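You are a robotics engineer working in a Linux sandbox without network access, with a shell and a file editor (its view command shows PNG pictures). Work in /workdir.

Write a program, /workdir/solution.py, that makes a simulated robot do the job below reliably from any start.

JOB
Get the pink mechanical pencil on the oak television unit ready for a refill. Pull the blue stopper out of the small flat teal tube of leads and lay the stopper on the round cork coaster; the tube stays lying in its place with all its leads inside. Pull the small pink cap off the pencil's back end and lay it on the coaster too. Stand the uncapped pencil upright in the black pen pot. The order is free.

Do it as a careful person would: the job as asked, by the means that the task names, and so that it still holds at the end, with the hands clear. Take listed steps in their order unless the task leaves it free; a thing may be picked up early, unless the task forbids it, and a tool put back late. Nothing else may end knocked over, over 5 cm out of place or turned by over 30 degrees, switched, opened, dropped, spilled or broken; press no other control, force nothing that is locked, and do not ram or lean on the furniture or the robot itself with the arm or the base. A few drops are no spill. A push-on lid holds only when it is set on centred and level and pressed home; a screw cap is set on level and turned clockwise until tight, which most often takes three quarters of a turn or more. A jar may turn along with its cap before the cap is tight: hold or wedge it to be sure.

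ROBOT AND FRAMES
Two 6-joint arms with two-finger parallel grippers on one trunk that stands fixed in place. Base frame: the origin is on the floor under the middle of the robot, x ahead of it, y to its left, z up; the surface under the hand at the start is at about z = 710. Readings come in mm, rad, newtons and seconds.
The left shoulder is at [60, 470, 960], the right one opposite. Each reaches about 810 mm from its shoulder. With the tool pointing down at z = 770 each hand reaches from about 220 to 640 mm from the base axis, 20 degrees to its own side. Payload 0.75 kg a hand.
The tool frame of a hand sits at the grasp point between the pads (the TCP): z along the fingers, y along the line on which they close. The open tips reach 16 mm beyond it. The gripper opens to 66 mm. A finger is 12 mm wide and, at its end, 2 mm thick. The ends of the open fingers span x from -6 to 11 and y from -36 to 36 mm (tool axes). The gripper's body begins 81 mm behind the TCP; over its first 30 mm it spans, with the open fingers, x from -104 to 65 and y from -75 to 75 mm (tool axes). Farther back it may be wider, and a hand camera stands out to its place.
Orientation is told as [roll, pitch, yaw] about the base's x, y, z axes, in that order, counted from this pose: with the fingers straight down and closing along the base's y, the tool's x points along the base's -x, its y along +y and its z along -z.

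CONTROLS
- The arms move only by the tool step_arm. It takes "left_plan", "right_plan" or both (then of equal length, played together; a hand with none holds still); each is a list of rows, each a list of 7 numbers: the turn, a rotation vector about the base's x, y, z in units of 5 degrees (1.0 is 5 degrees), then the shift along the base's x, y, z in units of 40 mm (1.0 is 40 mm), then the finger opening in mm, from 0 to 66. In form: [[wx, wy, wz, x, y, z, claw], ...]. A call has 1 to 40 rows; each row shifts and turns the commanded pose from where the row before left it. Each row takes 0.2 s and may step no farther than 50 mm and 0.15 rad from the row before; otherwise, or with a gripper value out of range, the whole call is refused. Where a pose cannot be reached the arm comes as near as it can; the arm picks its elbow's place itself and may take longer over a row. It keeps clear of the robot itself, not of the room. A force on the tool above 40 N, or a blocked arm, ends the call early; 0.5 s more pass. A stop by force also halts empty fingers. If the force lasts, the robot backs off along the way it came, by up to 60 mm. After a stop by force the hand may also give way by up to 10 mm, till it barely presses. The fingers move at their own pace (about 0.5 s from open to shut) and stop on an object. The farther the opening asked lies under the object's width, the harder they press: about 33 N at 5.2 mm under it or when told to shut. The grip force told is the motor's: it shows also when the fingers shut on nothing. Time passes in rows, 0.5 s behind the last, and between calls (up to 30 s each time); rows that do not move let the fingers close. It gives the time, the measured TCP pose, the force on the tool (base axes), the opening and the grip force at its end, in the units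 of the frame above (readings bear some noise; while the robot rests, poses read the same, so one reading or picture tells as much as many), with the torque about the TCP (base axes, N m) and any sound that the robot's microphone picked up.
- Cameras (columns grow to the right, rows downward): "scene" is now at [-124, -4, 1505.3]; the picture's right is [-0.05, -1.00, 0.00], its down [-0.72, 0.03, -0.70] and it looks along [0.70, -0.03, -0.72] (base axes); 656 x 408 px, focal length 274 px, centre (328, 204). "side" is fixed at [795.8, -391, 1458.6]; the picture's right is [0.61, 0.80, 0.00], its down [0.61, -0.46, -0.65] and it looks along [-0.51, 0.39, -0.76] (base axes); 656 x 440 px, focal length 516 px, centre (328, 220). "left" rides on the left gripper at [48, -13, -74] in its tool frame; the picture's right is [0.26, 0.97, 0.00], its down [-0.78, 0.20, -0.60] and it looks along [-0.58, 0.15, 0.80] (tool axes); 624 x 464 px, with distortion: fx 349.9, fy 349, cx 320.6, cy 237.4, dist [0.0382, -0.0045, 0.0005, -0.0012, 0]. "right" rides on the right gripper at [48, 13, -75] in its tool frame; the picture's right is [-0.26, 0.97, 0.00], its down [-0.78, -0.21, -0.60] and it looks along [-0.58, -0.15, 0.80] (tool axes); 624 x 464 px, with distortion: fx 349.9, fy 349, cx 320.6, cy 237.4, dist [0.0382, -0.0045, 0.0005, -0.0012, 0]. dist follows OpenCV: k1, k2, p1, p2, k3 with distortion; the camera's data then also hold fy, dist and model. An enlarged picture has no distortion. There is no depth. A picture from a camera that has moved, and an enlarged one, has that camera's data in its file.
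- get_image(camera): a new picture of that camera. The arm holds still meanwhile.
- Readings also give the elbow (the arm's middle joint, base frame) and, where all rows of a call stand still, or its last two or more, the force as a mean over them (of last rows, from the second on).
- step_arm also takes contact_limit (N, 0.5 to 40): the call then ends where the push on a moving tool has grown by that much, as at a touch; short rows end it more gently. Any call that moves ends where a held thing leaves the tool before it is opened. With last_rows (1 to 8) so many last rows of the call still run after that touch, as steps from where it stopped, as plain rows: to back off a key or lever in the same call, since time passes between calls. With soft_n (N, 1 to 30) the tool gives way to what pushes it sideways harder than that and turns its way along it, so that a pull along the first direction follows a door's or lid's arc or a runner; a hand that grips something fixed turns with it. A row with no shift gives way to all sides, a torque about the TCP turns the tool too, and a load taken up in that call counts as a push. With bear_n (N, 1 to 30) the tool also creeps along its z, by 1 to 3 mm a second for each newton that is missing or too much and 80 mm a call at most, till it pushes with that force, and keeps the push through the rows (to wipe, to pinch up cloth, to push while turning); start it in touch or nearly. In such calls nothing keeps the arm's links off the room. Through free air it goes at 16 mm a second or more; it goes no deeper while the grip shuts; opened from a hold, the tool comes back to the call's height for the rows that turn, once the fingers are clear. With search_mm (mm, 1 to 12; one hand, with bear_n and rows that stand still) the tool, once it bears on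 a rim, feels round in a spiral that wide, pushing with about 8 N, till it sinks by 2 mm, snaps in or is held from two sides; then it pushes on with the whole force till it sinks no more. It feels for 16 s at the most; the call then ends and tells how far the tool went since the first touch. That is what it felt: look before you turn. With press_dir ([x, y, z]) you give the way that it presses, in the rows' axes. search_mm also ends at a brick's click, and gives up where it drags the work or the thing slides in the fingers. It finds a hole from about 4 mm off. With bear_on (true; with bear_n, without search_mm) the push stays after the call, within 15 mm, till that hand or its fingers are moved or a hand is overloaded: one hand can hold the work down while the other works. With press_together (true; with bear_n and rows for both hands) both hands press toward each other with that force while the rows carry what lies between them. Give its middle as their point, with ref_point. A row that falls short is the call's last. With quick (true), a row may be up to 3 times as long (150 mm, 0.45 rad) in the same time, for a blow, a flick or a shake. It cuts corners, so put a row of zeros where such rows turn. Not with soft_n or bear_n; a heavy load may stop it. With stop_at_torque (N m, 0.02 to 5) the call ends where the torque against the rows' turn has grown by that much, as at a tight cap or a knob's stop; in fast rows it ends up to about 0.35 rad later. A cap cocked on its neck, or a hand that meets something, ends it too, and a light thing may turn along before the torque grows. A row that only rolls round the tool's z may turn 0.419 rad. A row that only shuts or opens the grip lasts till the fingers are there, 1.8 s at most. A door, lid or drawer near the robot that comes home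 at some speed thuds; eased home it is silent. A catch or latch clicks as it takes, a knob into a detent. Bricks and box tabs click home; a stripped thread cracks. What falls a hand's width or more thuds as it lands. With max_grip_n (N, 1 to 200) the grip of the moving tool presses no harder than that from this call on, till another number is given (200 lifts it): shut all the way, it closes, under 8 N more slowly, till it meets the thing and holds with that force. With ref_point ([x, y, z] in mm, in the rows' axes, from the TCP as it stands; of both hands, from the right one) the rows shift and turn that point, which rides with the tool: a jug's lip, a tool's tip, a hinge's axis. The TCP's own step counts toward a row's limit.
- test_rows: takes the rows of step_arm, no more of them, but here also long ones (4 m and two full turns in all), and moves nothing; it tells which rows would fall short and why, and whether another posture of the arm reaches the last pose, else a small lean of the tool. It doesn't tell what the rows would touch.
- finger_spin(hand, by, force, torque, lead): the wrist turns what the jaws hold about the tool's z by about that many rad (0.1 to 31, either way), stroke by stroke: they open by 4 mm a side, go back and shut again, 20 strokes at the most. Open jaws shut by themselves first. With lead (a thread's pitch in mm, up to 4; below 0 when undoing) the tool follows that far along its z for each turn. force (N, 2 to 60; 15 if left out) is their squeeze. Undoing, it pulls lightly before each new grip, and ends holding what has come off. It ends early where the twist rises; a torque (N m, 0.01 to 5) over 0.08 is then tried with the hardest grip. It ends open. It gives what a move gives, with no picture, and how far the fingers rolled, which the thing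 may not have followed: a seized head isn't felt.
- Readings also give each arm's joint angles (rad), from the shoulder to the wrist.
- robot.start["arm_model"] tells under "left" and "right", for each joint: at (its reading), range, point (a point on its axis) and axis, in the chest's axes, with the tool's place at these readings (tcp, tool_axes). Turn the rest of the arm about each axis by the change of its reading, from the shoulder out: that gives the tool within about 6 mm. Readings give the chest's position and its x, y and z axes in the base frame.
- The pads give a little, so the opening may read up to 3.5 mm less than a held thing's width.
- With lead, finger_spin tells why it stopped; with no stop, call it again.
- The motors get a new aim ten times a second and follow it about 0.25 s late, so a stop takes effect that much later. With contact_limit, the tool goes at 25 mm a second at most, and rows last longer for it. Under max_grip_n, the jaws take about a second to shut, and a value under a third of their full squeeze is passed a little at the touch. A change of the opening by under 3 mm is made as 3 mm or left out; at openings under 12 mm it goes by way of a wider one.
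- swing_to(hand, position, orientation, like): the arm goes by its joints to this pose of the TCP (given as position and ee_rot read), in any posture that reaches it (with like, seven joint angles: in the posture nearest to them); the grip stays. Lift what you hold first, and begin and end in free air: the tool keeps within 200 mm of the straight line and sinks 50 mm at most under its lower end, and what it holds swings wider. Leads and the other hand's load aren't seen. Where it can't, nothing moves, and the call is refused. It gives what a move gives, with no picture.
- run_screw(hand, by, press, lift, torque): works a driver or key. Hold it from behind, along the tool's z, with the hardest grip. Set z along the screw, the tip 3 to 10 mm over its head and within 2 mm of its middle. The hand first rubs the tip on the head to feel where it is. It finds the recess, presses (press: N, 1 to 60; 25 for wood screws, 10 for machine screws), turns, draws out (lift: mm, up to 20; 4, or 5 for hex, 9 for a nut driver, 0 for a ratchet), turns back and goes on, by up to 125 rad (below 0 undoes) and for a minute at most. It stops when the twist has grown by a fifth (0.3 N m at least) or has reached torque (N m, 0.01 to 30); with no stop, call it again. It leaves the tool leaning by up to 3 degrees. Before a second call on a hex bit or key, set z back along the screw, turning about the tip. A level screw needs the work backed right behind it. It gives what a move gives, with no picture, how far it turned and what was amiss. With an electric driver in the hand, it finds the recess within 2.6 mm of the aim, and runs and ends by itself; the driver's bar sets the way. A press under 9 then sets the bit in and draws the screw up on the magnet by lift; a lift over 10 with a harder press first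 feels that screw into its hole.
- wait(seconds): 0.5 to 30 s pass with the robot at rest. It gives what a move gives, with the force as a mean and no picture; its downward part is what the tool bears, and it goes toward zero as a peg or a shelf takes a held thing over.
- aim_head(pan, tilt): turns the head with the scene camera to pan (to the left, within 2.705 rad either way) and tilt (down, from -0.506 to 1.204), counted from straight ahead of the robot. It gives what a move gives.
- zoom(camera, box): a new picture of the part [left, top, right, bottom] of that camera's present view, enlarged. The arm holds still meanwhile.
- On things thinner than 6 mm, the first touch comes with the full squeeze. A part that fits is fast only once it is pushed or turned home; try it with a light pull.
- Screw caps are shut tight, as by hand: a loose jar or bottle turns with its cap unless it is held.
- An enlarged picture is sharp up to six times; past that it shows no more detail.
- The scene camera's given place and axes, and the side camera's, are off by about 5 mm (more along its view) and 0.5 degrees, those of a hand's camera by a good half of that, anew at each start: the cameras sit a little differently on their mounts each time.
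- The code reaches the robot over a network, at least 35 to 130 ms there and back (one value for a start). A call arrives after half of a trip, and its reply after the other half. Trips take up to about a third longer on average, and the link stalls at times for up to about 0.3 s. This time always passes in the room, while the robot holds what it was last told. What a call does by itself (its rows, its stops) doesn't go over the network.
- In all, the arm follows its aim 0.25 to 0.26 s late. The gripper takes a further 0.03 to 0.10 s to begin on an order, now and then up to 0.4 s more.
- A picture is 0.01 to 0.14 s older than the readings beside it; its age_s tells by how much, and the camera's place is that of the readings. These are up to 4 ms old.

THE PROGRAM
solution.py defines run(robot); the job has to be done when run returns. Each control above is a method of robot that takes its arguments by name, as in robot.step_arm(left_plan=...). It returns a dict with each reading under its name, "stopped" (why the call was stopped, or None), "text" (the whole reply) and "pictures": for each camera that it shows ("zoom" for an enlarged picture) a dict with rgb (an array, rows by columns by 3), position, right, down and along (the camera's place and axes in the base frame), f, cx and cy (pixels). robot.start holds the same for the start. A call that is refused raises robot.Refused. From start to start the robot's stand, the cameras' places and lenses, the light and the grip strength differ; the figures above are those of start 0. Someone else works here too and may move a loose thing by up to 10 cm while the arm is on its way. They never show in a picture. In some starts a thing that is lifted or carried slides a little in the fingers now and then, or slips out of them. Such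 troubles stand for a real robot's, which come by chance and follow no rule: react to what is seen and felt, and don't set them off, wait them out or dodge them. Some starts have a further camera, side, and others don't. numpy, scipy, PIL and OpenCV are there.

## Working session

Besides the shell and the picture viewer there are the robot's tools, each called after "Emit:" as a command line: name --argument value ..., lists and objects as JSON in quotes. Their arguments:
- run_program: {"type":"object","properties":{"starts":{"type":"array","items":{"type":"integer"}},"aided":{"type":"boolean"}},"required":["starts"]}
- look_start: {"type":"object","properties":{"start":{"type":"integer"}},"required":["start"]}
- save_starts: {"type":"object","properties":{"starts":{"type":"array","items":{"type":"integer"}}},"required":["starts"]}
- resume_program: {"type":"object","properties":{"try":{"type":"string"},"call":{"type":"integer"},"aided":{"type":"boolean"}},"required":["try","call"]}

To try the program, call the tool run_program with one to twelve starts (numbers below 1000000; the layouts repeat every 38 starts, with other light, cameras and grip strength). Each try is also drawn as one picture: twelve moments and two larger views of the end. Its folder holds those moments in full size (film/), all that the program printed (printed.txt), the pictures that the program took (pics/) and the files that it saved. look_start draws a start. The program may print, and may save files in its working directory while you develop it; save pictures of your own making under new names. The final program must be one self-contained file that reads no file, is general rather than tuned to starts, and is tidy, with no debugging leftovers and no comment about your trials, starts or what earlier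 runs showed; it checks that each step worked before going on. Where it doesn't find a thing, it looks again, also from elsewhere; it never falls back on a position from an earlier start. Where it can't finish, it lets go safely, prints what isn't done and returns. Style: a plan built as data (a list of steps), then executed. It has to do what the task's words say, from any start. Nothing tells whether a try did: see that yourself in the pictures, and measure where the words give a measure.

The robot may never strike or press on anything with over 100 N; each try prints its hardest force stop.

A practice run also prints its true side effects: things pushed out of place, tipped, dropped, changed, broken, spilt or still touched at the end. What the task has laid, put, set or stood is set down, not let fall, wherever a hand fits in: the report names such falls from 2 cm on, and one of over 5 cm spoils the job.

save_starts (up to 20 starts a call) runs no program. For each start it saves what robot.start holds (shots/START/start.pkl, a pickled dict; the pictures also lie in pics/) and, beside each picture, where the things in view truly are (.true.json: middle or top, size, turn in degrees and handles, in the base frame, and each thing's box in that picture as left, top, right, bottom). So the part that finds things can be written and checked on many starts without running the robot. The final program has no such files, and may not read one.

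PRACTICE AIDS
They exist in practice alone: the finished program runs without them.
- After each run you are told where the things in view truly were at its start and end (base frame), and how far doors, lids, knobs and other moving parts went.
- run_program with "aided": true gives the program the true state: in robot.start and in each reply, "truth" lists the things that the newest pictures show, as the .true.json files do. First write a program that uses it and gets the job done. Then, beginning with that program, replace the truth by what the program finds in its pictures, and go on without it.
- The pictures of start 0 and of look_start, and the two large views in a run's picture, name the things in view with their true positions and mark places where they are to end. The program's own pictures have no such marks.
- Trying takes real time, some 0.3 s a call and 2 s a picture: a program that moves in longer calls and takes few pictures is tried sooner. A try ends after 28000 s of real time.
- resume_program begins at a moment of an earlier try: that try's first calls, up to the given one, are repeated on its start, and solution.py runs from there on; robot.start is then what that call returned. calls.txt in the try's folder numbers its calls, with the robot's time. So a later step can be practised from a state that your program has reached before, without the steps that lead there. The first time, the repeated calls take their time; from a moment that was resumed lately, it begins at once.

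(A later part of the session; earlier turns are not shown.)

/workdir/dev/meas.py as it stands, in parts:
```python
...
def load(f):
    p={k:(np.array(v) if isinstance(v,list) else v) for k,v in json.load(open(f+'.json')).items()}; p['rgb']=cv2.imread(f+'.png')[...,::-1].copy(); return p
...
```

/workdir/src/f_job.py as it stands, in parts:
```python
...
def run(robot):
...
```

```bash
cd /workdir && sed -n 800,1230p solution.py
```

```text
                self.find_loose_cap(top.views, body)

    def find_potted(self, views):
        """The pencil's colours show within the pot's outline, and it lies nowhere else."""
        pot = self.poses[POT]
        space = apply(pot @ about_y(-np.pi / 2), np.vstack([rod(0, POT.height, 84, 0), rod(POT.height, 135, 124, 0)]))
        shown = max(view.take_out(space, "pink", "red") for view in views)
        if shown > 60 and not any(match > 0.3 for view in views for _, match in view.search(PENCIL.parts)):
            self.poses[PENCIL], self.capped[PENCIL] = pot @ UPRIGHT, False

    def find_body(self, views, body, before):
        """Finds a lying body and whether its cap is on. Only one that was pulled at can be bare."""
        fits = [(match, view, pose) for view in views for pose, match in view.search(body.parts + seated(body))]
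        match, view, pose = max(fits, key=lambda fit: fit[0], default=(0, None, None))
        if match > 0.2 and view.match(seated(body), pose[None])[0] > 0.3:
            self.poses[body], self.poses[CAP_OF[body]], self.capped[body] = pose, pose @ shift(body.seat), True
        elif body in self.pulled_at:
            former_way = np.zeros(3) if before is None else before[:3, 0]
            fits = [(match + 0.1 * pose[:3, 0] @ former_way, pose)
                    for view in views for pose, match in view.search(body.parts) if match > 0.2]
            if fits:
                self.poses[body], self.capped[body] = max(fits, key=lambda fit: fit[0])[1], False

    def find_loose_cap(self, views, body):
        cap = CAP_OF[body]
        axis = posts_of(body, self.poses[body])[:-1, :2]
        fits = [(match, view, pose) for view in views for pose, match in view.search(cap.parts, 90 * DEG)
                if match > 0.2 and norm(axis - pose[:2, 3], axis=1).min() > 9]
        if fits:
            _, view, self.poses[cap] = max(fits, key=lambda fit: fit[0])
            raised, _ = view.locate(cap.parts, shift(z=COASTER.height) @ self.poses[cap])
            if COASTER in self.poses and distance(raised, self.poses[COASTER]) < 50:
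                self.poses[cap] = raised

    def look_from(self, arm, x, y, degrees):
        side = np.sign(arm.shoulder[1])
        self.travel(arm, lying(x, side * y, np.pi + side * degrees * DEG, TOP + 170) @ DOWN)
        arm.set_claw(WIDE)
        return arm.view()

    def place_view(self, arm, view, guess, sigmas):
        """Finds the hand over the map from what its camera shows; tells whether that worked."""
        view.pose = guess @ arm.mount
        tips, match, covariance = self.map.align(view, guess, sigmas)
        if match > 0.55:
            arm.learn(tips, covariance)
        view.pose = arm.tips @ arm.mount
        return match > 0.55

    def calibrate(self, arm):
        """Finds the fingertips in the hand's camera, and the hand over the map."""
        for lookout in LOOKOUTS:
            picture = self.look_from(arm, *lookout).picture
            arm.gain = red_gain(picture["rgb"])
            views = [View(picture, arm.gain), View(self.robot.start["pictures"][arm.side], arm.gain)]
            arm.mount = fingertip_mount(views, arm.mount, WIDE)
            for x, y, turn in sorted(product((0, -25, 25), (0, -25, 25), (0, -0.1, 0.1)), key=np.count_nonzero):
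                if self.place_view(arm, views[0], nudged(arm.tips, (x, y, 0, 0, 0, turn)), (8, 5, 2.5, 1.5, 1)):
                    return
        raise Trouble(f"the {arm.side} hand can't find its place over the top")

    def get_ready(self):
        self.clear_hands()
        self.map_top()
        for arm in self.arms:
            self.calibrate(arm)
            self.park(arm)
        self.survey()

    def refit(self, view, thing, turn):
        parts = thing.parts + (seated(thing) if self.capped.get(thing) else ())
        pose, match = view.locate(parts, self.poses[thing], turn=turn)
        if match < 0.15 * max(view.share_shown(parts, pose), 0.1):
            raise Trouble(f"the {thing.name} is not where it was")
        self.poses[thing] = pose

    def check_unmoved(self):
        """No bare wood may show where the pot and the coaster were."""
        things = [thing for thing in (POT, COASTER) if thing in self.poses]
        if things:
            view = View(self.zoom(*np.mean([self.poses[thing][:2, 3] for thing in things], axis=0)), self.gain)
            for thing in things:
                floor = apply(self.poses[thing], cells(range(-28, 29), range(-28, 29), 4.0))
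                if (view.sample(floor, "oak")[0] > 0.7).mean() > 0.15:
                    raise Trouble(f"the {thing.name} has been moved")

    # ------------------------------------------------------------ choosing

    def posts(self, *but):
        """All that stands in the way, but for these things and their caps."""
        but += tuple(CAP_OF[body] for body in but if self.capped.get(body))
        return np.vstack([PLATFORM] + [posts_of(thing, pose) for thing, pose in self.poses.items() if thing not in but])

    @staticmethod
    def cost(arm, tips, posts):
        """How awkward each of these fingertip poses is."""
        flat = tips.reshape(-1, 4, 4)
        cost = strain(arm.joints_to(flat))
        reached = np.isfinite(cost)
        cost[reached] += crowding(HAND, flat[reached], posts) + crowding(PALM, flat[reached], TABLE)
        return cost.reshape(tips.shape[:-2])

    def pulling_costs(self, body, spots):
        """For each spot of the body, the cost of the best pair of grips for pulling its cap, and those grips."""
        holds, pulls, posts = grips_at([body.hold_at]), grips_at([body.pull_at]), self.posts(body)
        front = (placed(HAND, holds)[..., 0] + HAND[:, 3]).max(axis=1)
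        back = (placed(HAND, pulls)[..., 0] - HAND[:, 3]).min(axis=1)
        holding = self.cost(self.left, spots[:, None] @ holds, posts) + poor_sight(holds)
        pulling = self.cost(self.right, spots[:, None] @ pulls, posts) + poor_sight(pulls)
        if body is TUBE:    # its stopper may need a tug, and that needs room
            reached = np.isfinite(pulling)
            tugged = spots[:, None] @ shift(*0.75 * TUG) @ pulls
            pulling[reached] += np.minimum(crowding(HAND, tugged[reached], posts), 6)
        costs = holding[:, :, None] + pulling[:, None, :] + squeeze((back - front[:, None]) / 35)
        costs = costs.reshape(len(spots), -1)
        hold, pull = np.divmod(costs.argmin(axis=1), len(pulls))
        return costs.min(axis=1), holds[hold], pulls[pull]

    def laying_costs(self, arm, thing, spots, held):
        """The cost of setting a thing down, for each spot and each way of holding it."""
        tips = spots[:, None] @ held
        costs = self.cost(arm, tips, self.posts(thing, COASTER))
        if thing is PENCIL and spots[0, 2, 0] > 0.5:
            costs += np.minimum(self.cost(arm, shift(z=POT.height + 20) @ tips, PLATFORM), 6)
        return costs

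    def taking_costs(self, arm, thing, poses, holds, grips):
        """For each pose of a thing and each way to hold it in the end, the cost of the best grip, and that grip."""
        posts = self.posts(thing, COASTER) if poses[0, 2, 3] > TOP + 3 else self.posts(thing)
        costs = self.cost(arm, poses[:, None] @ grips, posts) + poor_sight(grips)
        costs = costs[:, :, None] + mismatch(thing, grips, holds)
        return costs.min(axis=1), grips[costs.argmin(axis=1)]

    def carrying(self, thing, spots, costs, alongs):
        """The best way to bring a thing to one of these spots: the arm, the grip, the held pose and the spot."""
        pose, holds = self.poses[thing], grips_at(alongs, thing.sides)
        spots, costs, least, best = spots[np.isfinite(costs)], costs[np.isfinite(costs)], np.inf, None
        for arm in self.arms if len(spots) else ():
            (taking,), (grips,) = self.taking_costs(arm, thing, pose[None], holds, grips_at(alongs, thing.sides, SKEWS))
            total = taking + self.laying_costs(arm, thing, spots, holds) + costs[:, None]
            laying_joints = arm.joints_to(spots[:, None] @ holds).reshape(*total.shape, 6)
            total += turning(arm.joints_to(pose @ grips), laying_joints)
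            spot, way = np.unravel_index(np.argmin(total), total.shape)
            if total[spot, way] < least:
                least, best = total[spot, way], (arm, grips[way], holds[way], spots[spot])
        if best is None:
            raise Trouble(f"no hand can bring the {thing.name} there")
        return best

    def working_spots(self, body):
        """Spots where both hands can get at a body, and their costs. The first is where it lies."""
        pose = self.poses[body]
        spots = np.concatenate([pose[None], spots_round(pose, 60, 10, np.arange(-9, 10) * 10 * DEG),
                                spots_round(MIDDLE, 160, 32, ALL_ROUND)])
        drag = ramp(np.minimum(self.left.along_reach(spots), self.right.along_reach(spots)), 0.2, 0.7)
        if body is TUBE:
            shifted, turned = offsets(spots, pose if self.tube_home is None else self.tube_home)
            upset = shifted / 25 + 2 * ramp(shifted, 40, 50) + turned + 5 * drag
        else:
            shifted, turned = offsets(spots, pose)
            upset = shifted / 150 + turned / 2 + drag
        costs = self.pulling_costs(body, spots)[0] + crowding(balls_of(body), spots, self.posts(body)) + upset
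        costs[0] -= 2.0
        return spots, costs

    def coaster_spots(self, cap):
        """Spots on the cap's half of the coaster, and dearer ones on the top from which a hand can bring it there."""
        coaster, holds = self.poses[COASTER], grips_at(cap.carry_at, cap.sides)
        x, y, _ = min((coaster[:3, 3] - arm.shoulder for arm in self.arms), key=norm)
        half = lying(*coaster[:2, 3], np.arctan2(y, x)) @ shift(y=19 if cap is STOPPER else -19)
        on = spots_round(shift(z=COASTER.height) @ coaster, 42, 6, ALL_ROUND)
        on_costs = (offsets(on, half)[0] / 20) ** 2 + 8 * ramp(offsets(on, coaster)[0], 28, 42) ** 2
        on_costs += crowding(balls_of(cap), on, self.posts(cap, COASTER))
        off = spots_round(MIDDLE, 120, 20, ALL_ROUND)
        onward = [self.taking_costs(arm, cap, off, holds, holds)[0]
                  + (self.laying_costs(arm, cap, on, holds) + on_costs[:, None]).min(axis=0) for arm in self.arms]
        off_costs = np.min(onward, axis=(0, 2)) + 3 + crowding(balls_of(cap) + (0, 0, 0, 12), off, self.posts(cap))
        return np.concatenate([on, off]), np.concatenate([on_costs, off_costs])

    # ------------------------------------------------------------ moving

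    def travel(self, arm, end):
        """Up, across at the least height that is clear, and down. An empty hand stays above the pot's height."""
        start, load = arm.tips, arm.load
        if norm(twist_between(start, end) * np.repeat([1, 200], 3)) < 30 and not load:
            return
        balls = np.vstack([HAND, balls_of(load.thing, inverse(load.held))]) if load else HAND
        tops = placed(HAND, arm.other.tips[None])[0] + HAND[:, 3:] * (0, 0, 1)
        posts = np.vstack([self.posts(load and load.thing), TABLE, np.column_stack([tops, HAND[:, 3]])])
        options = []
        for extra in range(0, 221, 20):
            height = (end[2, 3] if load else TOP + 130) + extra
            above = [shift(z=max(height - pose[2, 3], 0)) @ pose for pose in (start, end)]
            path = np.array([arm.tips_at(q) for q in arm.route(*above, 15)])
            options.append((min(crowding(balls, path, posts).max(), 20) + extra / 50, extra, above))
        *_, above = min(options)
        for pose in (*above, end):
            if norm(twist_between(arm.tips, pose) * np.repeat([1, 200], 3)) > 6:
                arm.glide(pose, *((10.0, 3) if load else (28.0, 12)))

    def park(self, arm):
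        self.travel(arm, lying(300, 380 * np.sign(arm.shoulder[1]), np.pi, TOP + 225) @ DOWN)

    def take(self, arm, thing, grip, held):
        """Brings the open fingers down round the thing, by sight, and shuts them on it."""
        self.travel(arm, backed_off(self.poses[thing] @ grip, 110))
        self.check_unmoved()
        arm.set_claw(WIDE)
        for height, turn in ((60, 12 * DEG), (25, 0.0)):
            arm.settle(backed_off(self.poses[thing] @ grip, height), 4.0)
            view = arm.view()
            self.place_view(arm, view, arm.tips, (5, 2.5, 1.5, 1))
            self.refit(view, thing, turn)
        arm.set_claw(AJAR)
        on_cap = thing not in CAP_OF or grip[0, 3] > thing.seat - 5
        for attempt in range(4):
            if attempt:
                arm.settle(shift(z=14) @ self.poses[thing] @ grip, 4.0)
            arm.come_down(self.poses[thing] @ grip)
            self.refit(arm.view(), thing, 0.0)
            miss = twist_between(grip, inverse(self.poses[thing]) @ arm.tips)
            if np.all(np.abs(miss - (0, 0, 1, 0, 0, 0)) < (1.8 if on_cap else 5.0, 3.0, 4.0, 0.05, 0.07, 0.05)):
                break
        else:
            raise Trouble(f"the fingers can't be lined up on the {thing.name}")
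        if thing is TUBE and self.tube_home is None:
            self.tube_home = self.poses[TUBE]
        arm.load = Load(thing, shift(miss[0], 0, miss[2]) @ held, arm.tips)
        arm.shut()
        self.check_held(arm)

    @staticmethod
    def check_held(arm):
        if not arm.is_holding:
            raise Trouble(f"the {arm.load.thing.name} is not in the {arm.side} hand")

    @staticmethod
    def release(arm):
        """Opens gently and lifts the fingers clear."""
        if arm.load:
            arm.load = None
            arm.set_claw(*(min(arm.opening + more, WIDE) for more in (0, 3.5, 7, 12, 17)))
            arm.glide(shift(z=25) @ arm.tips, 6.0, 5)

    def bring_over(self, arm, spot):
        self.travel(arm, shift(z=LIFT) @ spot @ arm.load.held)
        self.check_held(arm)

    def set_down(self, arm, spot):
        arm.come_down(spot @ arm.load.held)
        self.poses[arm.load.thing] = spot
        self.release(arm)

    def bring_to(self, arm, spot):
        self.bring_over(arm, spot)
        self.check_unmoved()
        self.set_down(arm, spot)

    def carry(self, thing, spots, costs):
        arm, grip, held, spot = self.carrying(thing, spots, costs, thing.carry_at)
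        self.take(arm, thing, grip, held)
        self.bring_to(arm, spot)

    def take_back(self, arm):
        """What one hand alone still holds in the air goes back to where it was taken."""
        if arm.is_holding and not arm.other.is_holding and arm.tips[2, 3] > arm.load.taken_at[2, 3] + 6:
            spot = arm.load.taken_at @ inverse(arm.load.held)
            self.bring_over(arm, spot)
            self.set_down(arm, spot)

    def clear_hands(self):
        for arm in (self.right, self.left):
            for action in (self.take_back, self.take_back, self.release, self.park):
                try:
                    action(arm)
                except Trouble as trouble:
                    print(f"Clearing the {arm.side} hand: {trouble}")

    def pull_apart(self, body):
        """The arm whose reach lies more across the pull winds up, if it can by its shoulder's swing alone.

        The other joints have so much friction that it would add up with the pull to a stop by force.
        A cap that holds out gets a short tug, against which the pads hold more than against a slow pull.
        """
        pose = self.poses[body]
        arm = min(self.arms, key=lambda arm: arm.along_reach(pose) / np.sin(arm.joints[2] / 2))
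        way = pose[:3, 0] * (1 if arm is self.right else -1)
        start, aim, parted = arm.tips, arm.aimed_joints, self.hands_apart + 16
        swing = np.sign(np.cross(start[:3, 3] - arm.shoulder, way)[2]) / norm((start[:3, 3] - arm.shoulder)[:2])
        for length in range(4, 48, 4):
            if arm.along_reach(pose) < 0.45:
                arm.send([aim + (swing * length, 0, 0, 0, 0, 0)])
            else:
                arm.follow(arm.joints_to(shift(*length * way) @ start), free=False)
            if self.hands_apart > parted:
                return
        self.right.tug(self.room_behind(body))
        if self.hands_apart < parted or not (self.left.is_holding and self.right.is_holding):
            raise Trouble(f"the {CAP_OF[body].name} didn't come off")

    @property
    def hands_apart(self):
        return distance(self.left.tips, self.right.tips)

    def room_behind(self, body):
        """The right arm's joints after the longest tug for which there is room."""
        ends = [self.right.stiff_wristed(share * self.poses[body][:3, :3] @ TUG) for share in np.linspace(0.4, 1, 7)]
        costs = crowding(HAND, np.array([self.right.tips_at(q) for q in ends]), self.posts(body))
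        return ends[max(np.sum(np.maximum.accumulate(costs) < 3) - 1, 0)]

    # ------------------------------------------------------------ the steps

    def uncap(self, body):
        """The left hand holds the body on the top and the right one its cap; pulled off, the cap is set down.

        A body that they can't both get at is only moved to where they can.
        """
        cap, left, right = CAP_OF[body], self.left, self.right
        spots, costs = self.working_spots(body)
        if costs[0] > costs.min() or np.isinf(costs[0]):
            return self.carry(body, spots[1:], costs[1:])
        _, (hold,), (pull,) = self.pulling_costs(body, spots[:1])
        self.take(left, body, hold, hold)
        self.take(right, body, pull, pull)
        self.pulled_at.add(body)
        self.pull_apart(body)
        held = shift(-body.seat) @ right.load.held
        right.load = Load(cap, held, right.tips)
        self.poses[body], self.capped[body] = on_top(left.tips @ inverse(left.load.held)), False
        self.check_held(right)
        self.release(left)
        self.park(left)
        spots, costs = self.coaster_spots(cap)
        costs += self.laying_costs(right, cap, spots, held[None])[:, 0]
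        costs += turning(right.joints, right.joints_to(spots @ held)) + offsets(spots, right.tips)[0] / 200
        if np.isfinite(costs.min()):
            self.bring_to(right, spots[np.argmin(costs)])

    def is_uncapped(self, body):
        return not self.capped[body]

    def lay_on_coaster(self, cap):
        self.carry(cap, *self.coaster_spots(cap))

    def is_on_coaster(self, cap):
        return distance(self.poses[cap], self.poses[COASTER]) < 43

    def put_back(self, tube):
        spots = spots_round(self.tube_home, 12, 4, np.arange(-4, 5) * 5 * DEG)
        shifted, turned = offsets(spots, self.tube_home)
        self.carry(tube, spots, shifted / 2 + turned / (3 * DEG))

    def is_in_place(self, tube):
        if self.tube_home is None:
            return True
        (shifted,), (turned,) = offsets(self.poses[tube][None], self.tube_home)
        return shifted < 8 and turned < 10 * DEG

    def stand_in_pot(self, pencil):
        spots = np.array([self.poses[POT] @ about_z(turn) @ UPRIGHT for turn in ALL_ROUND])
        arm, grip, held, spot = self.carrying(pencil, spots, np.zeros(len(spots)), (50,))
        self.take(arm, pencil, grip, held)
        self.travel(arm, shift(z=POT.height + 20) @ spot @ arm.load.held)
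        self.check_held(arm)
        self.check_unmoved()
        self.potted, self.poses[pencil] = True, spot @ inverse(UPRIGHT) @ PROPPED
        arm.glide(shift(z=50) @ spot @ arm.load.held)
        arm.settle(shift(z=13) @ self.poses[pencil] @ arm.load.held, 2.0)
        arm.feel_down(21)
        self.release(arm)

    def is_in_pot(self, pencil):
        return self.poses[pencil][2, 0] > 0.5


# ---------------------------------------------------------------- the plan

@dataclass(frozen=True)
class Step:
    words: str
    things: tuple               # what has to be in sight; the step works on the first
    do: object
    is_done: object
    uncapped: Thing = None      # the body whose cap has to be off first

    def in_sight(self, job):
        return all(thing in job.poses for thing in self.things)

    def holds(self, job):
        return self.in_sight(job) and self.is_done(job, self.things[0])

    def is_due(self, job):
        ready = self.uncapped is None or not job.capped.get(self.uncapped, True)
        return ready and self.in_sight(job) and not self.holds(job)


PLAN = [
    Step("pull the stopper out of the tube", (TUBE, COASTER), Job.uncap, Job.is_uncapped),
    Step("lay the stopper on the coaster", (STOPPER, COASTER), Job.lay_on_coaster, Job.is_on_coaster, TUBE),
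    Step("leave the tube lying in its place", (TUBE,), Job.put_back, Job.is_in_place),
    Step("pull the cap off the pencil", (PENCIL, COASTER), Job.uncap, Job.is_uncapped),
    Step("lay the cap on the coaster", (CAP, COASTER), Job.lay_on_coaster, Job.is_on_coaster, PENCIL),
    Step("stand the pencil in the pot", (PENCIL, POT), Job.stand_in_pot, Job.is_in_pot, PENCIL),
]
TRIES = 8


def execute(plan, job):
    """Always works on the first step that the latest look shows to be due."""
    tries = Counter()
    while due := [step for step in plan if tries[step] < TRIES and step.is_due(job)]:
        step = due[0]
        tries[step] += 1
        try:
            step.do(job, step.things[0])
        except Trouble as trouble:
            print(f"Trying to {step.words}: {trouble}")
        job.clear_hands()
        job.survey()


def run(robot):
    job = Job(robot)
    try:
        job.get_ready()
        execute(PLAN, job)
    except (Trouble, robot.Refused) as trouble:
        print(f"Giving up: {trouble}")
        job.clear_hands()
    undone = [step.words for step in PLAN if not step.holds(job)]
    print("Not done, or not seen to be done: " + "; ".join(undone) if undone else "Done.")
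```

Emit:
run_program --starts '[67,68,69,70,71,72]'

```text
start 67: the program ran to its end; ended at 692 s after 444 calls; force stops 0; side effects: none; picture: runs/105_start67/film.png
truly, at the start (base frame, mm): lead tube middle [465.0, 120.0, 713.0], turned -90.0 degrees; pink pencil button middle [519.0, -129.0, 715.0], slid to -0.0 (shut 0.0, open 3.0); mechanical pencil middle [520.0, -61.0, 716.0], turned 0.0 degrees; pen pot middle [640.0, -150.0, 759.0], turned -90.0 degrees; lead tube cap middle [430.0, 120.0, 713.0], turned -90.0 degrees; coaster middle [610.0, 50.0, 713.0], turned -90.0 degrees
truly, at the end (base frame, mm): lead tube middle [466.0, 117.0, 713.0], turned -90.0 degrees; pink pencil button middle [604.0, -148.0, 842.0], slid to -0.0 (shut 0.0, open 3.0); mechanical pencil middle [614.0, -148.0, 774.0], turned 64.0 degrees; pen pot middle [640.0, -150.0, 759.0], turned -90.0 degrees
truly, parts that move: pink pencil button slides from 0 (shut) to 3 (open) mm: -0 at the start, -0 to -0 on the way, -0 at the end; wood door turns from 0 (shut) to 100 (open) degrees: 0 at the start, 0 to 0 on the way, 0 at the end
Done.

start 68: the program ran to its end; ended at 685 s after 429 calls; force stops 0; side effects: none; picture: runs/105_start68/film.png
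truly, at the start (base frame, mm): lead tube middle [465.0, 120.0, 713.0], turned -90.0 degrees; pink pencil button middle [519.0, -129.0, 715.0], slid to -0.0 (shut 0.0, open 3.0); mechanical pencil middle [520.0, -61.0, 716.0], turned 0.0 degrees; pen pot middle [640.0, -150.0, 759.0], turned -90.0 degrees; lead tube cap middle [430.0, 120.0, 713.0], turned -90.0 degrees; fine pencil lead middle [466.0, 118.0, 712.0], turned -90.0 degrees; coaster middle [610.0, 50.0, 713.0], turned -90.0 degrees
truly, at the end (base frame, mm): lead tube middle [464.0, 120.0, 713.0], turned -90.0 degrees; pink pencil button middle [604.0, -151.0, 840.0], slid to -0.0 (shut 0.0, open 3.0); mechanical pencil middle [617.0, -149.0, 773.0], turned -171.0 degrees; pen pot middle [640.0, -150.0, 759.0], turned -90.0 degrees
truly, parts that move: pink pencil button slides from 0 (shut) to 3 (open) mm: -0 at the start, -0 to -0 on the way, -0 at the end; wood door turns from 0 (shut) to 100 (open) degrees: 0 at the start, 0 to 0 on the way, 0 at the end
Done.

start 69: the program ran to its end; ended at 675 s after 444 calls; force stops 0; side effects: none; picture: runs/105_start69/film.png
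truly, at the start (base frame, mm): lead tube middle [465.0, 120.0, 713.0], turned -90.0 degrees; pink pencil button middle [519.0, -129.0, 715.0], slid to -0.0 (shut 0.0, open 3.0); mechanical pencil middle [520.0, -61.0, 716.0], turned 0.0 degrees; pen pot middle [640.0, -150.0, 759.0], turned -90.0 degrees; lead tube cap middle [430.0, 120.0, 713.0], turned -90.0 degrees; fine pencil lead middle [464.0, 119.0, 712.0], turned -90.0 degrees; fine pencil lead middle [466.0, 118.0, 712.0], turned -90.0 degrees
truly, at the end (base frame, mm): lead tube middle [464.0, 119.0, 713.0], turned -90.0 degrees; pink pencil button middle [606.0, -147.0, 842.0], slid to -0.0 (shut 0.0, open 3.0); mechanical pencil middle [614.0, -146.0, 774.0], turned 112.0 degrees; pen pot middle [640.0, -150.0, 759.0], turned -90.0 degrees
truly, parts that move: pink pencil button slides from 0 (shut) to 3 (open) mm: -0 at the start, -0 to -0 on the way, -0 at the end; wood door turns from 0 (shut) to 100 (open) degrees: 0 at the start, 0 to 0 on the way, 0 at the end
Done.

start 70: the program ran to its end; ended at 686 s after 438 calls; force stops 0; side effects: none; picture: runs/105_start70/film.png
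truly, at the start (base frame, mm): lead tube middle [465.0, 120.0, 713.0], turned -90.0 degrees; pink pencil button middle [519.0, -129.0, 715.0], slid to -0.0 (shut 0.0, open 3.0); mechanical pencil middle [520.0, -61.0, 716.0], turned 0.0 degrees; pen pot middle [640.0, -150.0, 759.0], turned -90.0 degrees; lead tube cap middle [430.0, 120.0, 713.0], turned -90.0 degrees; fine pencil lead middle [466.0, 118.0, 712.0], turned -90.0 degrees; coaster middle [610.0, 50.0, 713.0], turned -90.0 degrees
truly, at the end (base frame, mm): lead tube middle [465.0, 118.0, 713.0], turned -90.0 degrees; pink pencil button middle [603.0, -150.0, 841.0], slid to -0.0 (shut 0.0, open 3.0); mechanical pencil middle [614.0, -149.0, 774.0], turned 67.0 degrees; pen pot middle [640.0, -150.0, 759.0], turned -90.0 degrees
truly, parts that move: pink pencil button slides from 0 (shut) to 3 (open) mm: -0 at the start, -0 to -0 on the way, -0 at the end; wood door turns from 0 (shut) to 100 (open) degrees: 0 at the start, 0 to 0 on the way, 0 at the end
Done.

start 71: the program ran to its end; ended at 689 s after 444 calls; force stops 0; side effects: none; picture: runs/105_start71/film.png
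truly, at the start (base frame, mm): lead tube middle [465.0, 120.0, 713.0], turned -90.0 degrees; pink pencil button middle [519.0, -129.0, 715.0], slid to -0.0 (shut 0.0, open 3.0); mechanical pencil middle [520.0, -61.0, 716.0], turned 0.0 degrees; pen pot middle [640.0, -150.0, 759.0], turned -90.0 degrees; lead tube cap middle [430.0, 120.0, 713.0], turned -90.0 degrees
truly, at the end (base frame, mm): lead tube middle [464.0, 119.0, 713.0], turned -91.0 degrees; pink pencil button middle [603.0, -150.0, 841.0], slid to -0.0 (shut 0.0, open 3.0); mechanical pencil middle [613.0, -149.0, 774.0], turned 93.0 degrees; pen pot middle [640.0, -150.0, 759.0], turned -90.0 degrees
truly, parts that move: pink pencil button slides from 0 (shut) to 3 (open) mm: -0 at the start, -0 to -0 on the way, -0 at the end; wood door turns from 0 (shut) to 100 (open) degrees: 0 at the start, 0 to 0 on the way, 0 at the end
Done.

start 72: the program ran to its end; ended at 696 s after 438 calls; force stops 0; side effects: none; picture: runs/105_start72/film.png
truly, at the start (base frame, mm): lead tube middle [465.0, 120.0, 713.0], turned -90.0 degrees; pink pencil button middle [519.0, -129.0, 715.0], slid to -0.0 (shut 0.0, open 3.0); mechanical pencil middle [520.0, -61.0, 716.0], turned 0.0 degrees; pen pot middle [640.0, -150.0, 759.0], turned -90.0 degrees; lead tube cap middle [430.0, 120.0, 713.0], turned -90.0 degrees
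truly, at the end (base frame, mm): lead tube middle [465.0, 120.0, 713.0], turned -90.0 degrees; pink pencil button middle [603.0, -148.0, 841.0], slid to -0.0 (shut 0.0, open 3.0); mechanical pencil middle [615.0, -147.0, 774.0], turned 69.0 degrees; pen pot middle [640.0, -150.0, 759.0], turned -90.0 degrees
truly, parts that move: pink pencil button slides from 0 (shut) to 3 (open) mm: -0 at the start, -0 to -0 on the way, -0 at the end; wood door turns from 0 (shut) to 100 (open) degrees: 0 at the start, 0 to 0 on the way, 0 at the end
Done.
```

View /workdir/runs/105_start69/film.png

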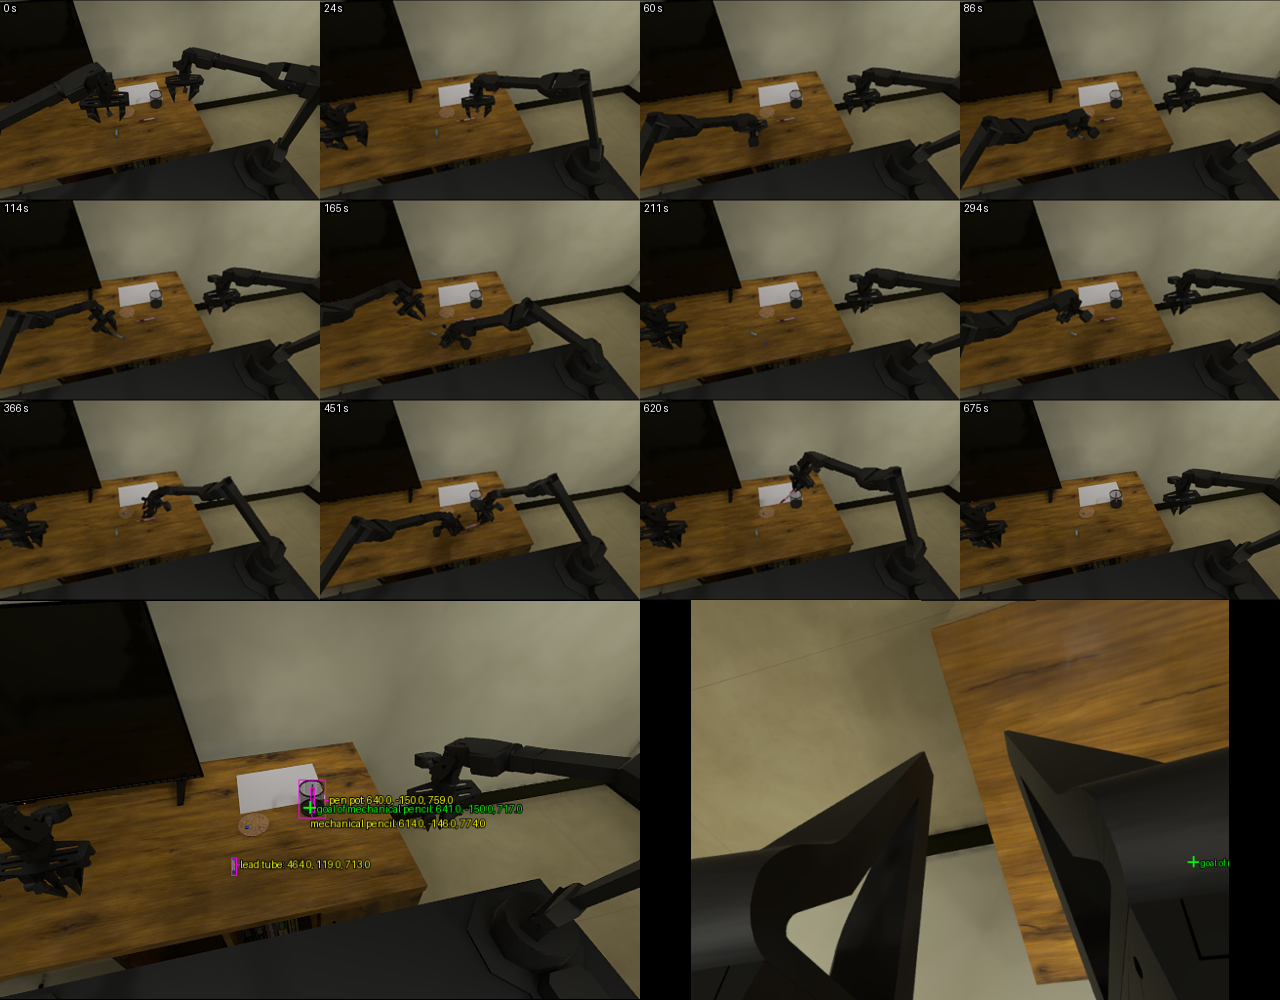

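```bash
cd /workdir && ls runs/105_start69 runs/105_start69/film && ls runs/105_start69/pics | tail -12; cat dev/k.sh; cat dev/e.sh; cat dev/x_exp.py
```

```text
runs/105_start69:
calls.txt
film
film.png
pics
printed.txt
solution.py

runs/105_start69/film:
00_0s.png
01_24s.png
02_60s.png
03_86s.png
04_114s.png
05_165s.png
06_211s.png
07_294s.png
08_366s.png
09_451s.png
10_620s.png
11_675s.png
441_right.json
441_right.png
469_zoom.json
469_zoom.png
490_zoom.json
490_zoom.png
491_zoom.json
491_zoom.png
492_zoom.json
492_zoom.png
493_zoom.json
493_zoom.png
#!/bin/bash
# key lines of a trace
grep -E "TAKE|SET|TUG|PULL|TROUBLE|TEXT|LOOK|real" runs/$1/trace.txt | grep -v "TEXT stopped" | cut -c1-${2:-130}
#!/bin/bash
cd /workdir; cat dev/x_head.py dev/x_exp.py > solution.py; echo "def EXP(x, robot, z):" >> solution.py; sed 's/^/    /' >> solution.py
def ramp_up(x, first=16, step=2, last=78, each=None, **k):
    x.go('w%d' % first, l=[x.swing(8) for i in range(first // 8)], **k)
    show, X.show = X.show, lambda s, w: 'pop' in s.d.get('text', '') or bool(s.d.get('stopped'))
    while x.w < last:
        prev = x.d
        if x.go('', l=[x.swing(step)]) or (each and each(x)): break
    X.show = show; now, x.d = x.d, prev; x.show('before'); print(yaws(x.d), x.d['left_grasp_force'], x.d['right_grasp_force']); x.d = now; x.show('w%d' % x.w)
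def run(robot):
    x = X(robot); z = toolz(x.d, 'right'); x.show('start'); print(yaws(x.d))
    EXP(x, robot, z)
import cv2
IMS = []
def pic(robot):
    IMS.append(robot.zoom(camera='right', box=[258, 115, 412, 225])['pictures']['zoom']['rgb'])
    im = np.hstack(IMS); cv2.imwrite('z.png', cv2.resize((255 * (im[..., ::-1] / 255.) ** 0.6).astype(np.uint8), None, fx=.6, fy=.6))
def regrip(x, robot, forward, **k):
    def row(v, c, n=1): x.d = robot.step_arm(right_plan=[[0, 0, 0, *[float(a) / 40 for a in v], c]] * n)
    row((0, 0, 0), 18, 3); p0 = np.array(x.d['right_position']); u = np.array([.77, .64, 0])
    for i in range(10):
        if (np.array(x.d['right_position']) - p0) @ u * np.sign(forward) > abs(forward) - .4: break
        row(u * np.sign(forward) * .6, 18, 2)
    for i in range(3): row((0, 0, -1.5), 18, 2)
    row((0, 0, 3), 18, 2)
    x.d = robot.step_arm(right_plan=[[0, 0, 0, 0, 0, 0, 0]] * 6, **k)
    print('moved', np.array(x.d['right_position']) - p0, x.d['right_grasp_force']); x.show('shut')
def joints(x, side, shoulder=0.0, elbow=0.0):
    p = np.array(x.d[side + '_position']); s = np.array([60, 470 if side == 'left' else -470, 960.]); e = np.array(x.d[side + '_elbow'])
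    u = (e - s)[:2] / np.linalg.norm((e - s)[:2]); ax = np.array([-u[1], u[0], 0])
    return (*(np.cross(ax * shoulder, p - s) + np.cross(ax * elbow, p - e)), *(ax * (shoulder + elbow)))
def slide(x, robot, forward, down=0, **k):
    def row(v, c, n=1): x.d = robot.step_arm(right_plan=[[0, 0, 0, *[float(a) / 40 for a in v], c]] * n)
    row((0, 0, 0), 20, 3); p0 = np.array(x.d['right_position']); u = np.array(x.d['left_position']) - p0; u[2] = 0; u /= np.linalg.norm(u)
    goal = p0 + forward * u - (0, 0, down)
    for i in range(25):
        e = goal - x.d['right_position']
        if np.linalg.norm(e) < .7: break
        row(e * min(.35, 2 / np.linalg.norm(e)), 20, 2)
    x.d = robot.step_arm(right_plan=[[0, 0, 0, 0, 0, 0, 0]] * 6, **k)
    m = np.array(x.d['right_position']) - p0
    print(i, 'moved %.1f %.1f %.1f' % (m @ u, np.cross(u, m)[2], m[2]), x.d['right_grasp_force']); x.show('shut')
def to_slip(x, first=16, step=2):
    x.go('w%d' % first, l=[x.swing(first / 2) for i in range(2)])
    dist = lambda: np.linalg.norm(np.array(x.d['right_position']) - x.d['left_position']); d0 = dist()
    show, X.show = X.show, lambda s, w: 'pop' in s.d.get('text', '') or bool(s.d.get('stopped'))
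    while x.w < 60:
        prev = x.d
        if x.go('', l=[x.swing(step)]) or dist() > d0 + 3: break
    X.show = show; now, x.d = x.d, prev; x.show('before'); x.d = now; x.show('w%d' % x.w)
def seat(x, robot, press=45, ease=20, **k):
    def row(v, c, n=1): x.d = robot.step_arm(right_plan=[[*[float(a) / np.radians(5) for a in v[3:]], *[float(a) / 40 for a in v[:3]], c]] + [[0, 0, 0, 0, 0, 0, c]] * n)
    row((0,) * 6, 20, 2); p0 = np.array(x.d['right_position']); u = np.array(x.d['left_position']) - p0; u[2] = 0; u /= np.linalg.norm(u)
    for p in (press * .6, press * .2, press * .2, -ease):
        row(joints(x, 'right', p / 1000), 20, 1); m = np.array(x.d['right_position']) - p0
        print('moved %.1f %.1f %.1f' % (m @ u, np.cross(u, m)[2], m[2]), end=' | ')
    x.d = robot.step_arm(right_plan=[[0, 0, 0, 0, 0, 0, 0]] * 6, **k)
    print(x.d['right_grasp_force']); x.show('shut')
def seat(x, robot, side='right', press=45, ease=20, **k):
    def row(v, c, n=1): x.d = robot.step_arm(**{side + '_plan': [[*[float(a) / np.radians(5) for a in v[3:]], *[float(a) / 40 for a in v[:3]], c]] + [[0, 0, 0, 0, 0, 0, c]] * n})
    row((0,) * 6, 20, 2); p0 = np.array(x.d[side + '_position'])
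    for p in (press * .6, press * .4, -ease):
        v = joints(x, side, p / 1000); row(v, 20, 1); print(np.array(x.d[side + '_position']) - p0, end=' ')
        if side == 'left': x.cmd += v[:3]
    x.d = robot.step_arm(**{side + '_plan': [[0, 0, 0, 0, 0, 0, 0]] * 6}, **k)
    print(x.d[side + '_grasp_force']); x.show('shut')
def lrow(x, robot, v, c, n=1):
    x.cmd += v[:3]; v = (*v, 0, 0, 0)[:6]
    x.d = robot.step_arm(left_plan=[[*[float(a) / np.radians(5) for a in v[3:]], *[float(a) / 40 for a in v[:3]], c]] + [[0, 0, 0, 0, 0, 0, c]] * n)
def deep(x, robot, h=9, back=7.5, both=True):
    x.d = robot.step_arm(right_plan=[[0, 0, 0, 0, 0, 0, 24]] * 3)
    p0 = np.array(x.d['left_position']); c0 = x.cmd.copy(); s = 0
    for i in range(20):
        if x.d['left_position'][2] > p0[2] + h: break
        a = -.008 if i < 3 else -.004; s += a; lrow(x, robot, joints(x, 'left', a), 0)
    v = np.array(x.d['left_position']) - p0; print(v, s)
    lat = np.array([.707, -.707, 0]); c = -(v @ lat) * lat * 2.2; lrow(x, robot, c, 0)
    x.go('in', l=[x.swing(-back), (0, 0, 0)]); x.w = 0
    x.d = robot.step_arm(right_plan=[[0, 0, 0, 0, 0, 0, 0]] * 6); x.show('shut')
    if not both: return
    lrow(x, robot, (0, 0, 0), 44, 3); g = np.array(x.d['left_position']); n = 0
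    while x.d['left_position'][2] > p0[2] - 1 and n < 25:
        n += 1; lrow(x, robot, joints(x, 'left', .006), 44); e = (g - x.d['left_position']) @ lat
        if abs(e) > 1: lrow(x, robot, joints(x, 'left', 0, -.003 * np.sign(e)), 44)
    lrow(x, robot, joints(x, 'left', -.015), 44)
    x.show('down'); lrow(x, robot, (0, 0, 0), 20, 1); lrow(x, robot, (0, 0, 0), 0, 5); x.show('shut')
def rrow(x, robot, v, c, n=1):
    v = (*v, 0, 0, 0)[:6]
    x.d = robot.step_arm(right_plan=[[*[float(a) / np.radians(5) for a in v[3:]], *[float(a) / 40 for a in v[:3]], c]] + [[0, 0, 0, 0, 0, 0, c]] * n)
def lift_right(x, robot, h):
    p0 = np.array(x.d['right_position']); goal = p0 + (0, 0, h)
    rrow(x, robot, joints(x, 'right', -.02), 0, 0)
    for i in range(25):
        e = goal - x.d['right_position']
        if np.linalg.norm(e) < 1.5: break
        rrow(x, robot, e * min(.6, 6 / np.linalg.norm(e)), 0, 1)
    print(i, np.array(x.d['right_position']) - p0)
def slip_test(x, robot, n, top=60):
    dist = lambda: np.linalg.norm(np.array(x.d['right_position']) - x.d['left_position'])
    x.d = robot.step_arm(left_plan=[[0] * 7] * 8, max_grip_n=n); g, o, w0 = x.d['left_grasp_force'], x.d['left_opening'], x.w
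    x.show('shut'); lrow(x, robot, x.swing(8), 0, 0); d0 = dist(); log = []
    while x.w - w0 < top and not x.d['stopped'] and 'pop' not in x.d['text']:
        g1 = x.d['left_grasp_force']; lrow(x, robot, x.swing(2), 0, 0); log.append(dist() - d0)
        if log[-1] > 3: break
    print(n, g, g1, o, 'slip at', x.w - w0, np.array(log[-5:])); x.show('end')
def tug(x, share=1.0, left=None):
    u = np.array(x.d['right_position']) - x.d['left_position']; u[2] = 0; u /= np.linalg.norm(u); ax = np.cross(u, (0, 0, 1))
    v = np.array([*(120 * u + (0, 0, 24)), *(-0.19 * ax * -1)]) * share
    x.go('tug', r=[tuple(v)], l=left, quick=True); print(x.d['text'][-200:] if 'pop' in x.d['text'] else '')
def left_in(x, robot, mm, c=16):
    p0 = np.array(x.d['left_position']); lrow(x, robot, (0, 0, 0), c, 3)
    for i in range(20):
        got = np.linalg.norm(np.array(x.d['left_position']) - p0)
        if got > mm - 1: break
        lrow(x, robot, x.swing(-min(8, (mm - got) * .7)), c, 1)
    x.w = 0; x.show('in')
def rowof(v, c): return [*[float(a) / np.radians(5) for a in v[3:]], *[float(a) / 40 for a in v[:3]], c]
def wind(x, robot, first=24, step=4, top=110):
    x.go('w%d' % first, l=[x.swing(first / 3) for i in range(3)]); log = []
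    while x.w < top:
        x.d = robot.step_arm(left_plan=[rowof(x.swing(step), 0)])
        d = np.linalg.norm(np.array(x.d['right_position']) - x.d['left_position'])
        log.append('%d:%.1f' % (x.w, d))
        if x.d['stopped'] or 'pop' in x.d['text']: break
    print(' '.join(log)); x.show('end')
def slide(x, robot, forward, down=0, **k):
    def row(v, c, n=1): x.d = robot.step_arm(right_plan=[[0, 0, 0, *[float(a) / 40 for a in v], c]] * n)
    p0 = np.array(x.d['right_position']); row((0, 0, 0), 20, 3); u = np.array(x.d['left_position']) - p0; u[2] = 0; u /= np.linalg.norm(u)
    goal = p0 + forward * u - (0, 0, down); n = np.array([-u[1], u[0], 0])
    for i in range(40):
        e = goal - x.d['right_position']
        if abs(e @ u) < .4 and abs(e @ n) < .8 and abs(e[2]) < .8: break
        row((e @ u) * u * .5 / max(1, abs(e @ u) / 4) + (e @ n) * n * .3 + (0, 0, e[2] * .3), 20, 2)
    x.d = robot.step_arm(right_plan=[[0, 0, 0, 0, 0, 0, 0]] * 6, **k)
    m = np.array(x.d['right_position']) - p0
    print(i, 'moved %.1f %.1f %.1f' % (m @ u, m @ n, m[2]), x.d['right_grasp_force']); x.show('shut')
def wind(x, robot, first=24, step=4, top=110):
    L0, R0 = np.array(x.d['left_position']), np.array(x.d['right_position']); u = L0 - R0; u[2] = 0; u /= np.linalg.norm(u)
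    x.d = robot.step_arm(left_plan=[rowof(x.swing(first / 3), 0) for i in range(3)]); log = []
    while x.w < top:
        x.d = robot.step_arm(left_plan=[rowof(x.swing(step), 0)])
        L, R = np.array(x.d['left_position']) - L0, np.array(x.d['right_position']) - R0
        log.append('%d:%.1f,%.1f,z%.1f F%.0f' % (x.w, L @ u, R @ u, R[2], np.array(x.d['right_contact_force']) @ u))
        if x.d['stopped'] or 'pop' in x.d['text'] or (L - R) @ u > 6: break
    print(' | '.join(log[::-1][:9][::-1])); x.show('end')
def tau1(d, side='left'):
    rel = np.array(d[side + '_position']) - (60, 470 if side == 'left' else -470, 0); rel[2] = 0
    return (np.cross(rel / 1000, d[side + '_contact_force'])[2] + d[side + '_torque'][2]) / (np.linalg.norm(rel) / 1000)
def wind(x, robot, first=24, step=4, top=110, keep=12):
    L0, R0 = np.array(x.d['left_position']), np.array(x.d['right_position']); u = L0 - R0; u[2] = 0; u /= np.linalg.norm(u)
    q0 = np.array([x.d['left_joint angles'], x.d['right_joint angles']])
    x.d = robot.step_arm(left_plan=[rowof(x.swing(first / 3), 0) for i in range(3)]); log = []
    while x.w < top:
        x.d = robot.step_arm(left_plan=[rowof(x.swing(step), 0)] + [[0] * 7] * 2)
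        L, R = np.array(x.d['left_position']) - L0, np.array(x.d['right_position']) - R0
        log.append('%d:%.1f,%.1f,z%.1f T%.1f' % (x.w, L @ u, R @ u, R[2], tau1(x.d)))
        if x.d['stopped'] or 'pop' in x.d['text'] or (L - R) @ u > 6: break
        q = np.array([x.d['left_joint angles'], x.d['right_joint angles']])
    print(' | '.join(log[-keep:])); print(((q - q0) * 1000).round().astype(int).tolist()); x.show('end')
def lift_both(x, robot, h):
    z0 = np.array([x.d['left_position'][2], x.d['right_position'][2]])
    for i in range(14):
        e = z0 + h - (x.d['left_position'][2], x.d['right_position'][2])
        if e.max() < 1: break
        l, r = (joints(x, s, -min(max(a, 0), 4) * (.004 if i < 2 else .0016)) for s, a in zip(('left', 'right'), e)); x.cmd += l[:3]
        x.d = robot.step_arm(left_plan=[rowof(l, 0)], right_plan=[rowof(r, 0)])
    x.show('up')
def wind(x, robot, first=24, step=4, top=110, keep=12):
    L0, R0 = np.array(x.d['left_position']), np.array(x.d['right_position']); u = L0 - R0; u[2] = 0; u /= np.linalg.norm(u)
    q0 = np.array([x.d['left_joint angles'], x.d['right_joint angles']])
    x.d = robot.step_arm(left_plan=[rowof(x.swing(first / 3), 0) for i in range(3)]); log = []
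    while x.w < top:
        x.d = robot.step_arm(left_plan=[rowof(x.swing(step), 0)] + [[0] * 7] * 2)
        L, R = np.array(x.d['left_position']) - L0, np.array(x.d['right_position']) - R0
        q = (np.array([x.d['left_joint angles'], x.d['right_joint angles']]) - q0) * 1000
        log.append('%d:%.1f,%.1f T%.0f l%.0f r%.0f,%.0f' % (x.w, L @ u, R @ u, -tau1(x.d), q[0, 4], q[1, 3], q[1, 5]))
        if x.d['stopped'] or 'pop' in x.d['text'] or (L - R) @ u > 6: break
    print(' | '.join(log[-keep:])); x.show('end')
def wig(x, robot, seq, side='right'):
    u = np.array(x.d['left_position']) - x.d['right_position']; u[2] = 0; u /= np.linalg.norm(u); n = np.array([-u[1], u[0], 0])
    for name, v in seq(u, n):
        x.d = robot.step_arm(**{side + '_plan': [rowof(v, 0)] + [[0] * 7] * 2})
        L, R = np.array(x.d['left_position']), np.array(x.d['right_position']); D = R - L
        print(name, '%.1f %.1f %.1f' % (D @ u, D @ n, D[2]), 'T%.0f' % -tau1(x.d), 'y%.1f' % np.diff(yaws(x.d))[0], x.d['right_opening'], (x.d['stopped'] or '')[17:70], 'POP' if 'pop' in x.d['text'] else '', end=' | ')
        if x.d['stopped'] or 'pop' in x.d['text']: return True
def goto(x, robot, forward, up, c, p0, u):
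    goal = p0 + forward * u + (0, 0, up); n = np.array([-u[1], u[0], 0])
    for i in range(40):
        e = goal - x.d['right_position']
        if abs(e @ u) < .6 and abs(e @ n) < .8 and abs(e[2]) < 1.2: break
        rrow(x, robot, (e @ u) * u * .5 / max(1, abs(e @ u) / 4) + (e @ n) * n * .3 + (0, 0, np.clip(e[2] * .6, -4, 4)), c, 1)
    m = np.array(x.d['right_position']) - p0; print(i, 'at %.1f %.1f %.1f' % (m @ u, m @ n, m[2]))
def press(x, robot, forward, force):
    p0 = np.array(x.d['right_position']); u = np.array(x.d['left_position']) - p0; u[2] = 0; u /= np.linalg.norm(u); n = np.array([-u[1], u[0], 0])
    rrow(x, robot, (0, 0, 0), 22, 3); goto(x, robot, forward + 1, 10, 22, p0, u); rrow(x, robot, (0, 0, 0), 0, 4)
    for i in range(25):
        rrow(x, robot, joints(x, 'right', .01), 0, 1); m = np.array(x.d['right_position']) - p0; F = x.d['right_contact_force']
        if i % 3 == 0 or F[2] > force: print('%.1f %.1f %.1f F%.0f,%.0f' % (m @ u, m @ n, m[2], F @ u, F[2]), end=' | ')
        if F[2] > force or x.d['stopped']: break
    x.show('pressed')
def press(x, robot, forward, force):
    p0 = np.array(x.d['right_position']); u = np.array(x.d['left_position']) - p0; u[2] = 0; u /= np.linalg.norm(u); n = np.array([-u[1], u[0], 0])
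    rrow(x, robot, (0, 0, 0), 22, 3); goto(x, robot, forward + 1, 10, 22, p0, u); rrow(x, robot, (0, 0, 0), 0, 4); F = np.zeros(3)
    for i in range(25):
        rrow(x, robot, joints(x, 'right', .009, np.clip(.004 - F @ u * .0006, -.004, .012) if i else 0), 0, 1); m = np.array(x.d['right_position']) - p0; F = np.array(x.d['right_contact_force'])
        if i % 3 == 0 or F[2] > force: print('%.1f %.1f %.1f F%.0f,%.0f' % (m @ u, m @ n, m[2], F @ u, F[2]), end=' | ')
        if F[2] > force or x.d['stopped']: break
    x.show('pressed')
def lift_left(x, robot, h):
    z0 = x.d['left_position'][2]
    for i in range(14):
        e = z0 + h - x.d['left_position'][2]
        if e < .5: break
        lrow(x, robot, joints(x, 'left', -min(e, 4) * (.004 if i < 2 else .0016)), 0, 1)
    x.show('left up')
def press_on(x, robot, force, rate=.005):
    p0 = np.array(x.d['right_position']); u = np.array(x.d['left_position']) - p0; u[2] = 0; u /= np.linalg.norm(u); F = np.array(x.d['right_contact_force'])
    for i in range(25):
        rrow(x, robot, joints(x, 'right', rate, np.clip(rate * .45 - F @ u * .0004, -.004, .012)), 0, 1); F = np.array(x.d['right_contact_force'])
        if F[2] > force or x.d['stopped']: break
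    x.show('pressed')
def tugrow(x, share=1.0, rise=24):
    u = np.array(x.d['right_position']) - x.d['left_position']; u[2] = 0; u /= np.linalg.norm(u); ax = np.cross(u, (0, 0, 1))
    return rowof(np.array([*(120 * u + (0, 0, rise)), *(0.19 * ax)]) * share, 0)
```

```bash
cd /workdir && cat > dev/ends.py <<'E'
import sys, glob, json, cv2, numpy as np
def crop(run, pt, half):
    best=None
    for j in sorted(glob.glob(f'runs/{run}/pics/*_zoom.json'))[-4:]:
        c=json.load(open(j)); im=cv2.imread(j[:-5]+'.png')
        p=np.array(pt)-c['position']; z=p@c['along']; u=c['cx']+c['f']*(p@c['right'])/z; v=c['cy']+c['f']*(p@c['down'])/z
        m=min(u,v,im.shape[1]-u,im.shape[0]-v)
        if best is None or m>best[0]: best=(m,im,u,v,c['f']/z)
    m,im,u,v,s=best
    k=200/(2*half*s); M=np.float32([[k,0,100-k*u],[0,k,100-k*v]])
    return (255*(cv2.warpAffine(im,M,(200,200),flags=cv2.INTER_CUBIC)/255.)**0.7).astype(np.uint8)
cols=[]
for a in sys.argv[1:]:
    run,*pts=a.split(':'); pts=[list(map(float,p.split(','))) for p in pts] or [[465,120],[610,50],[640,-150]]
    ims=[crop(run,(*pts[0],713),50),crop(run,(*pts[1],716),62),crop(run,(*pts[2],775),85)]
    cv2.putText(ims[0],run.split('start')[1],(4,16),0,.55,(255,255,255),1); cols.append(np.vstack(ims))
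cv2.imwrite('dev/ends.png',np.hstack(cols))
E
python3 dev/ends.py 105_start{67,68,69,70,71,72}
```

```text
(no output)
```

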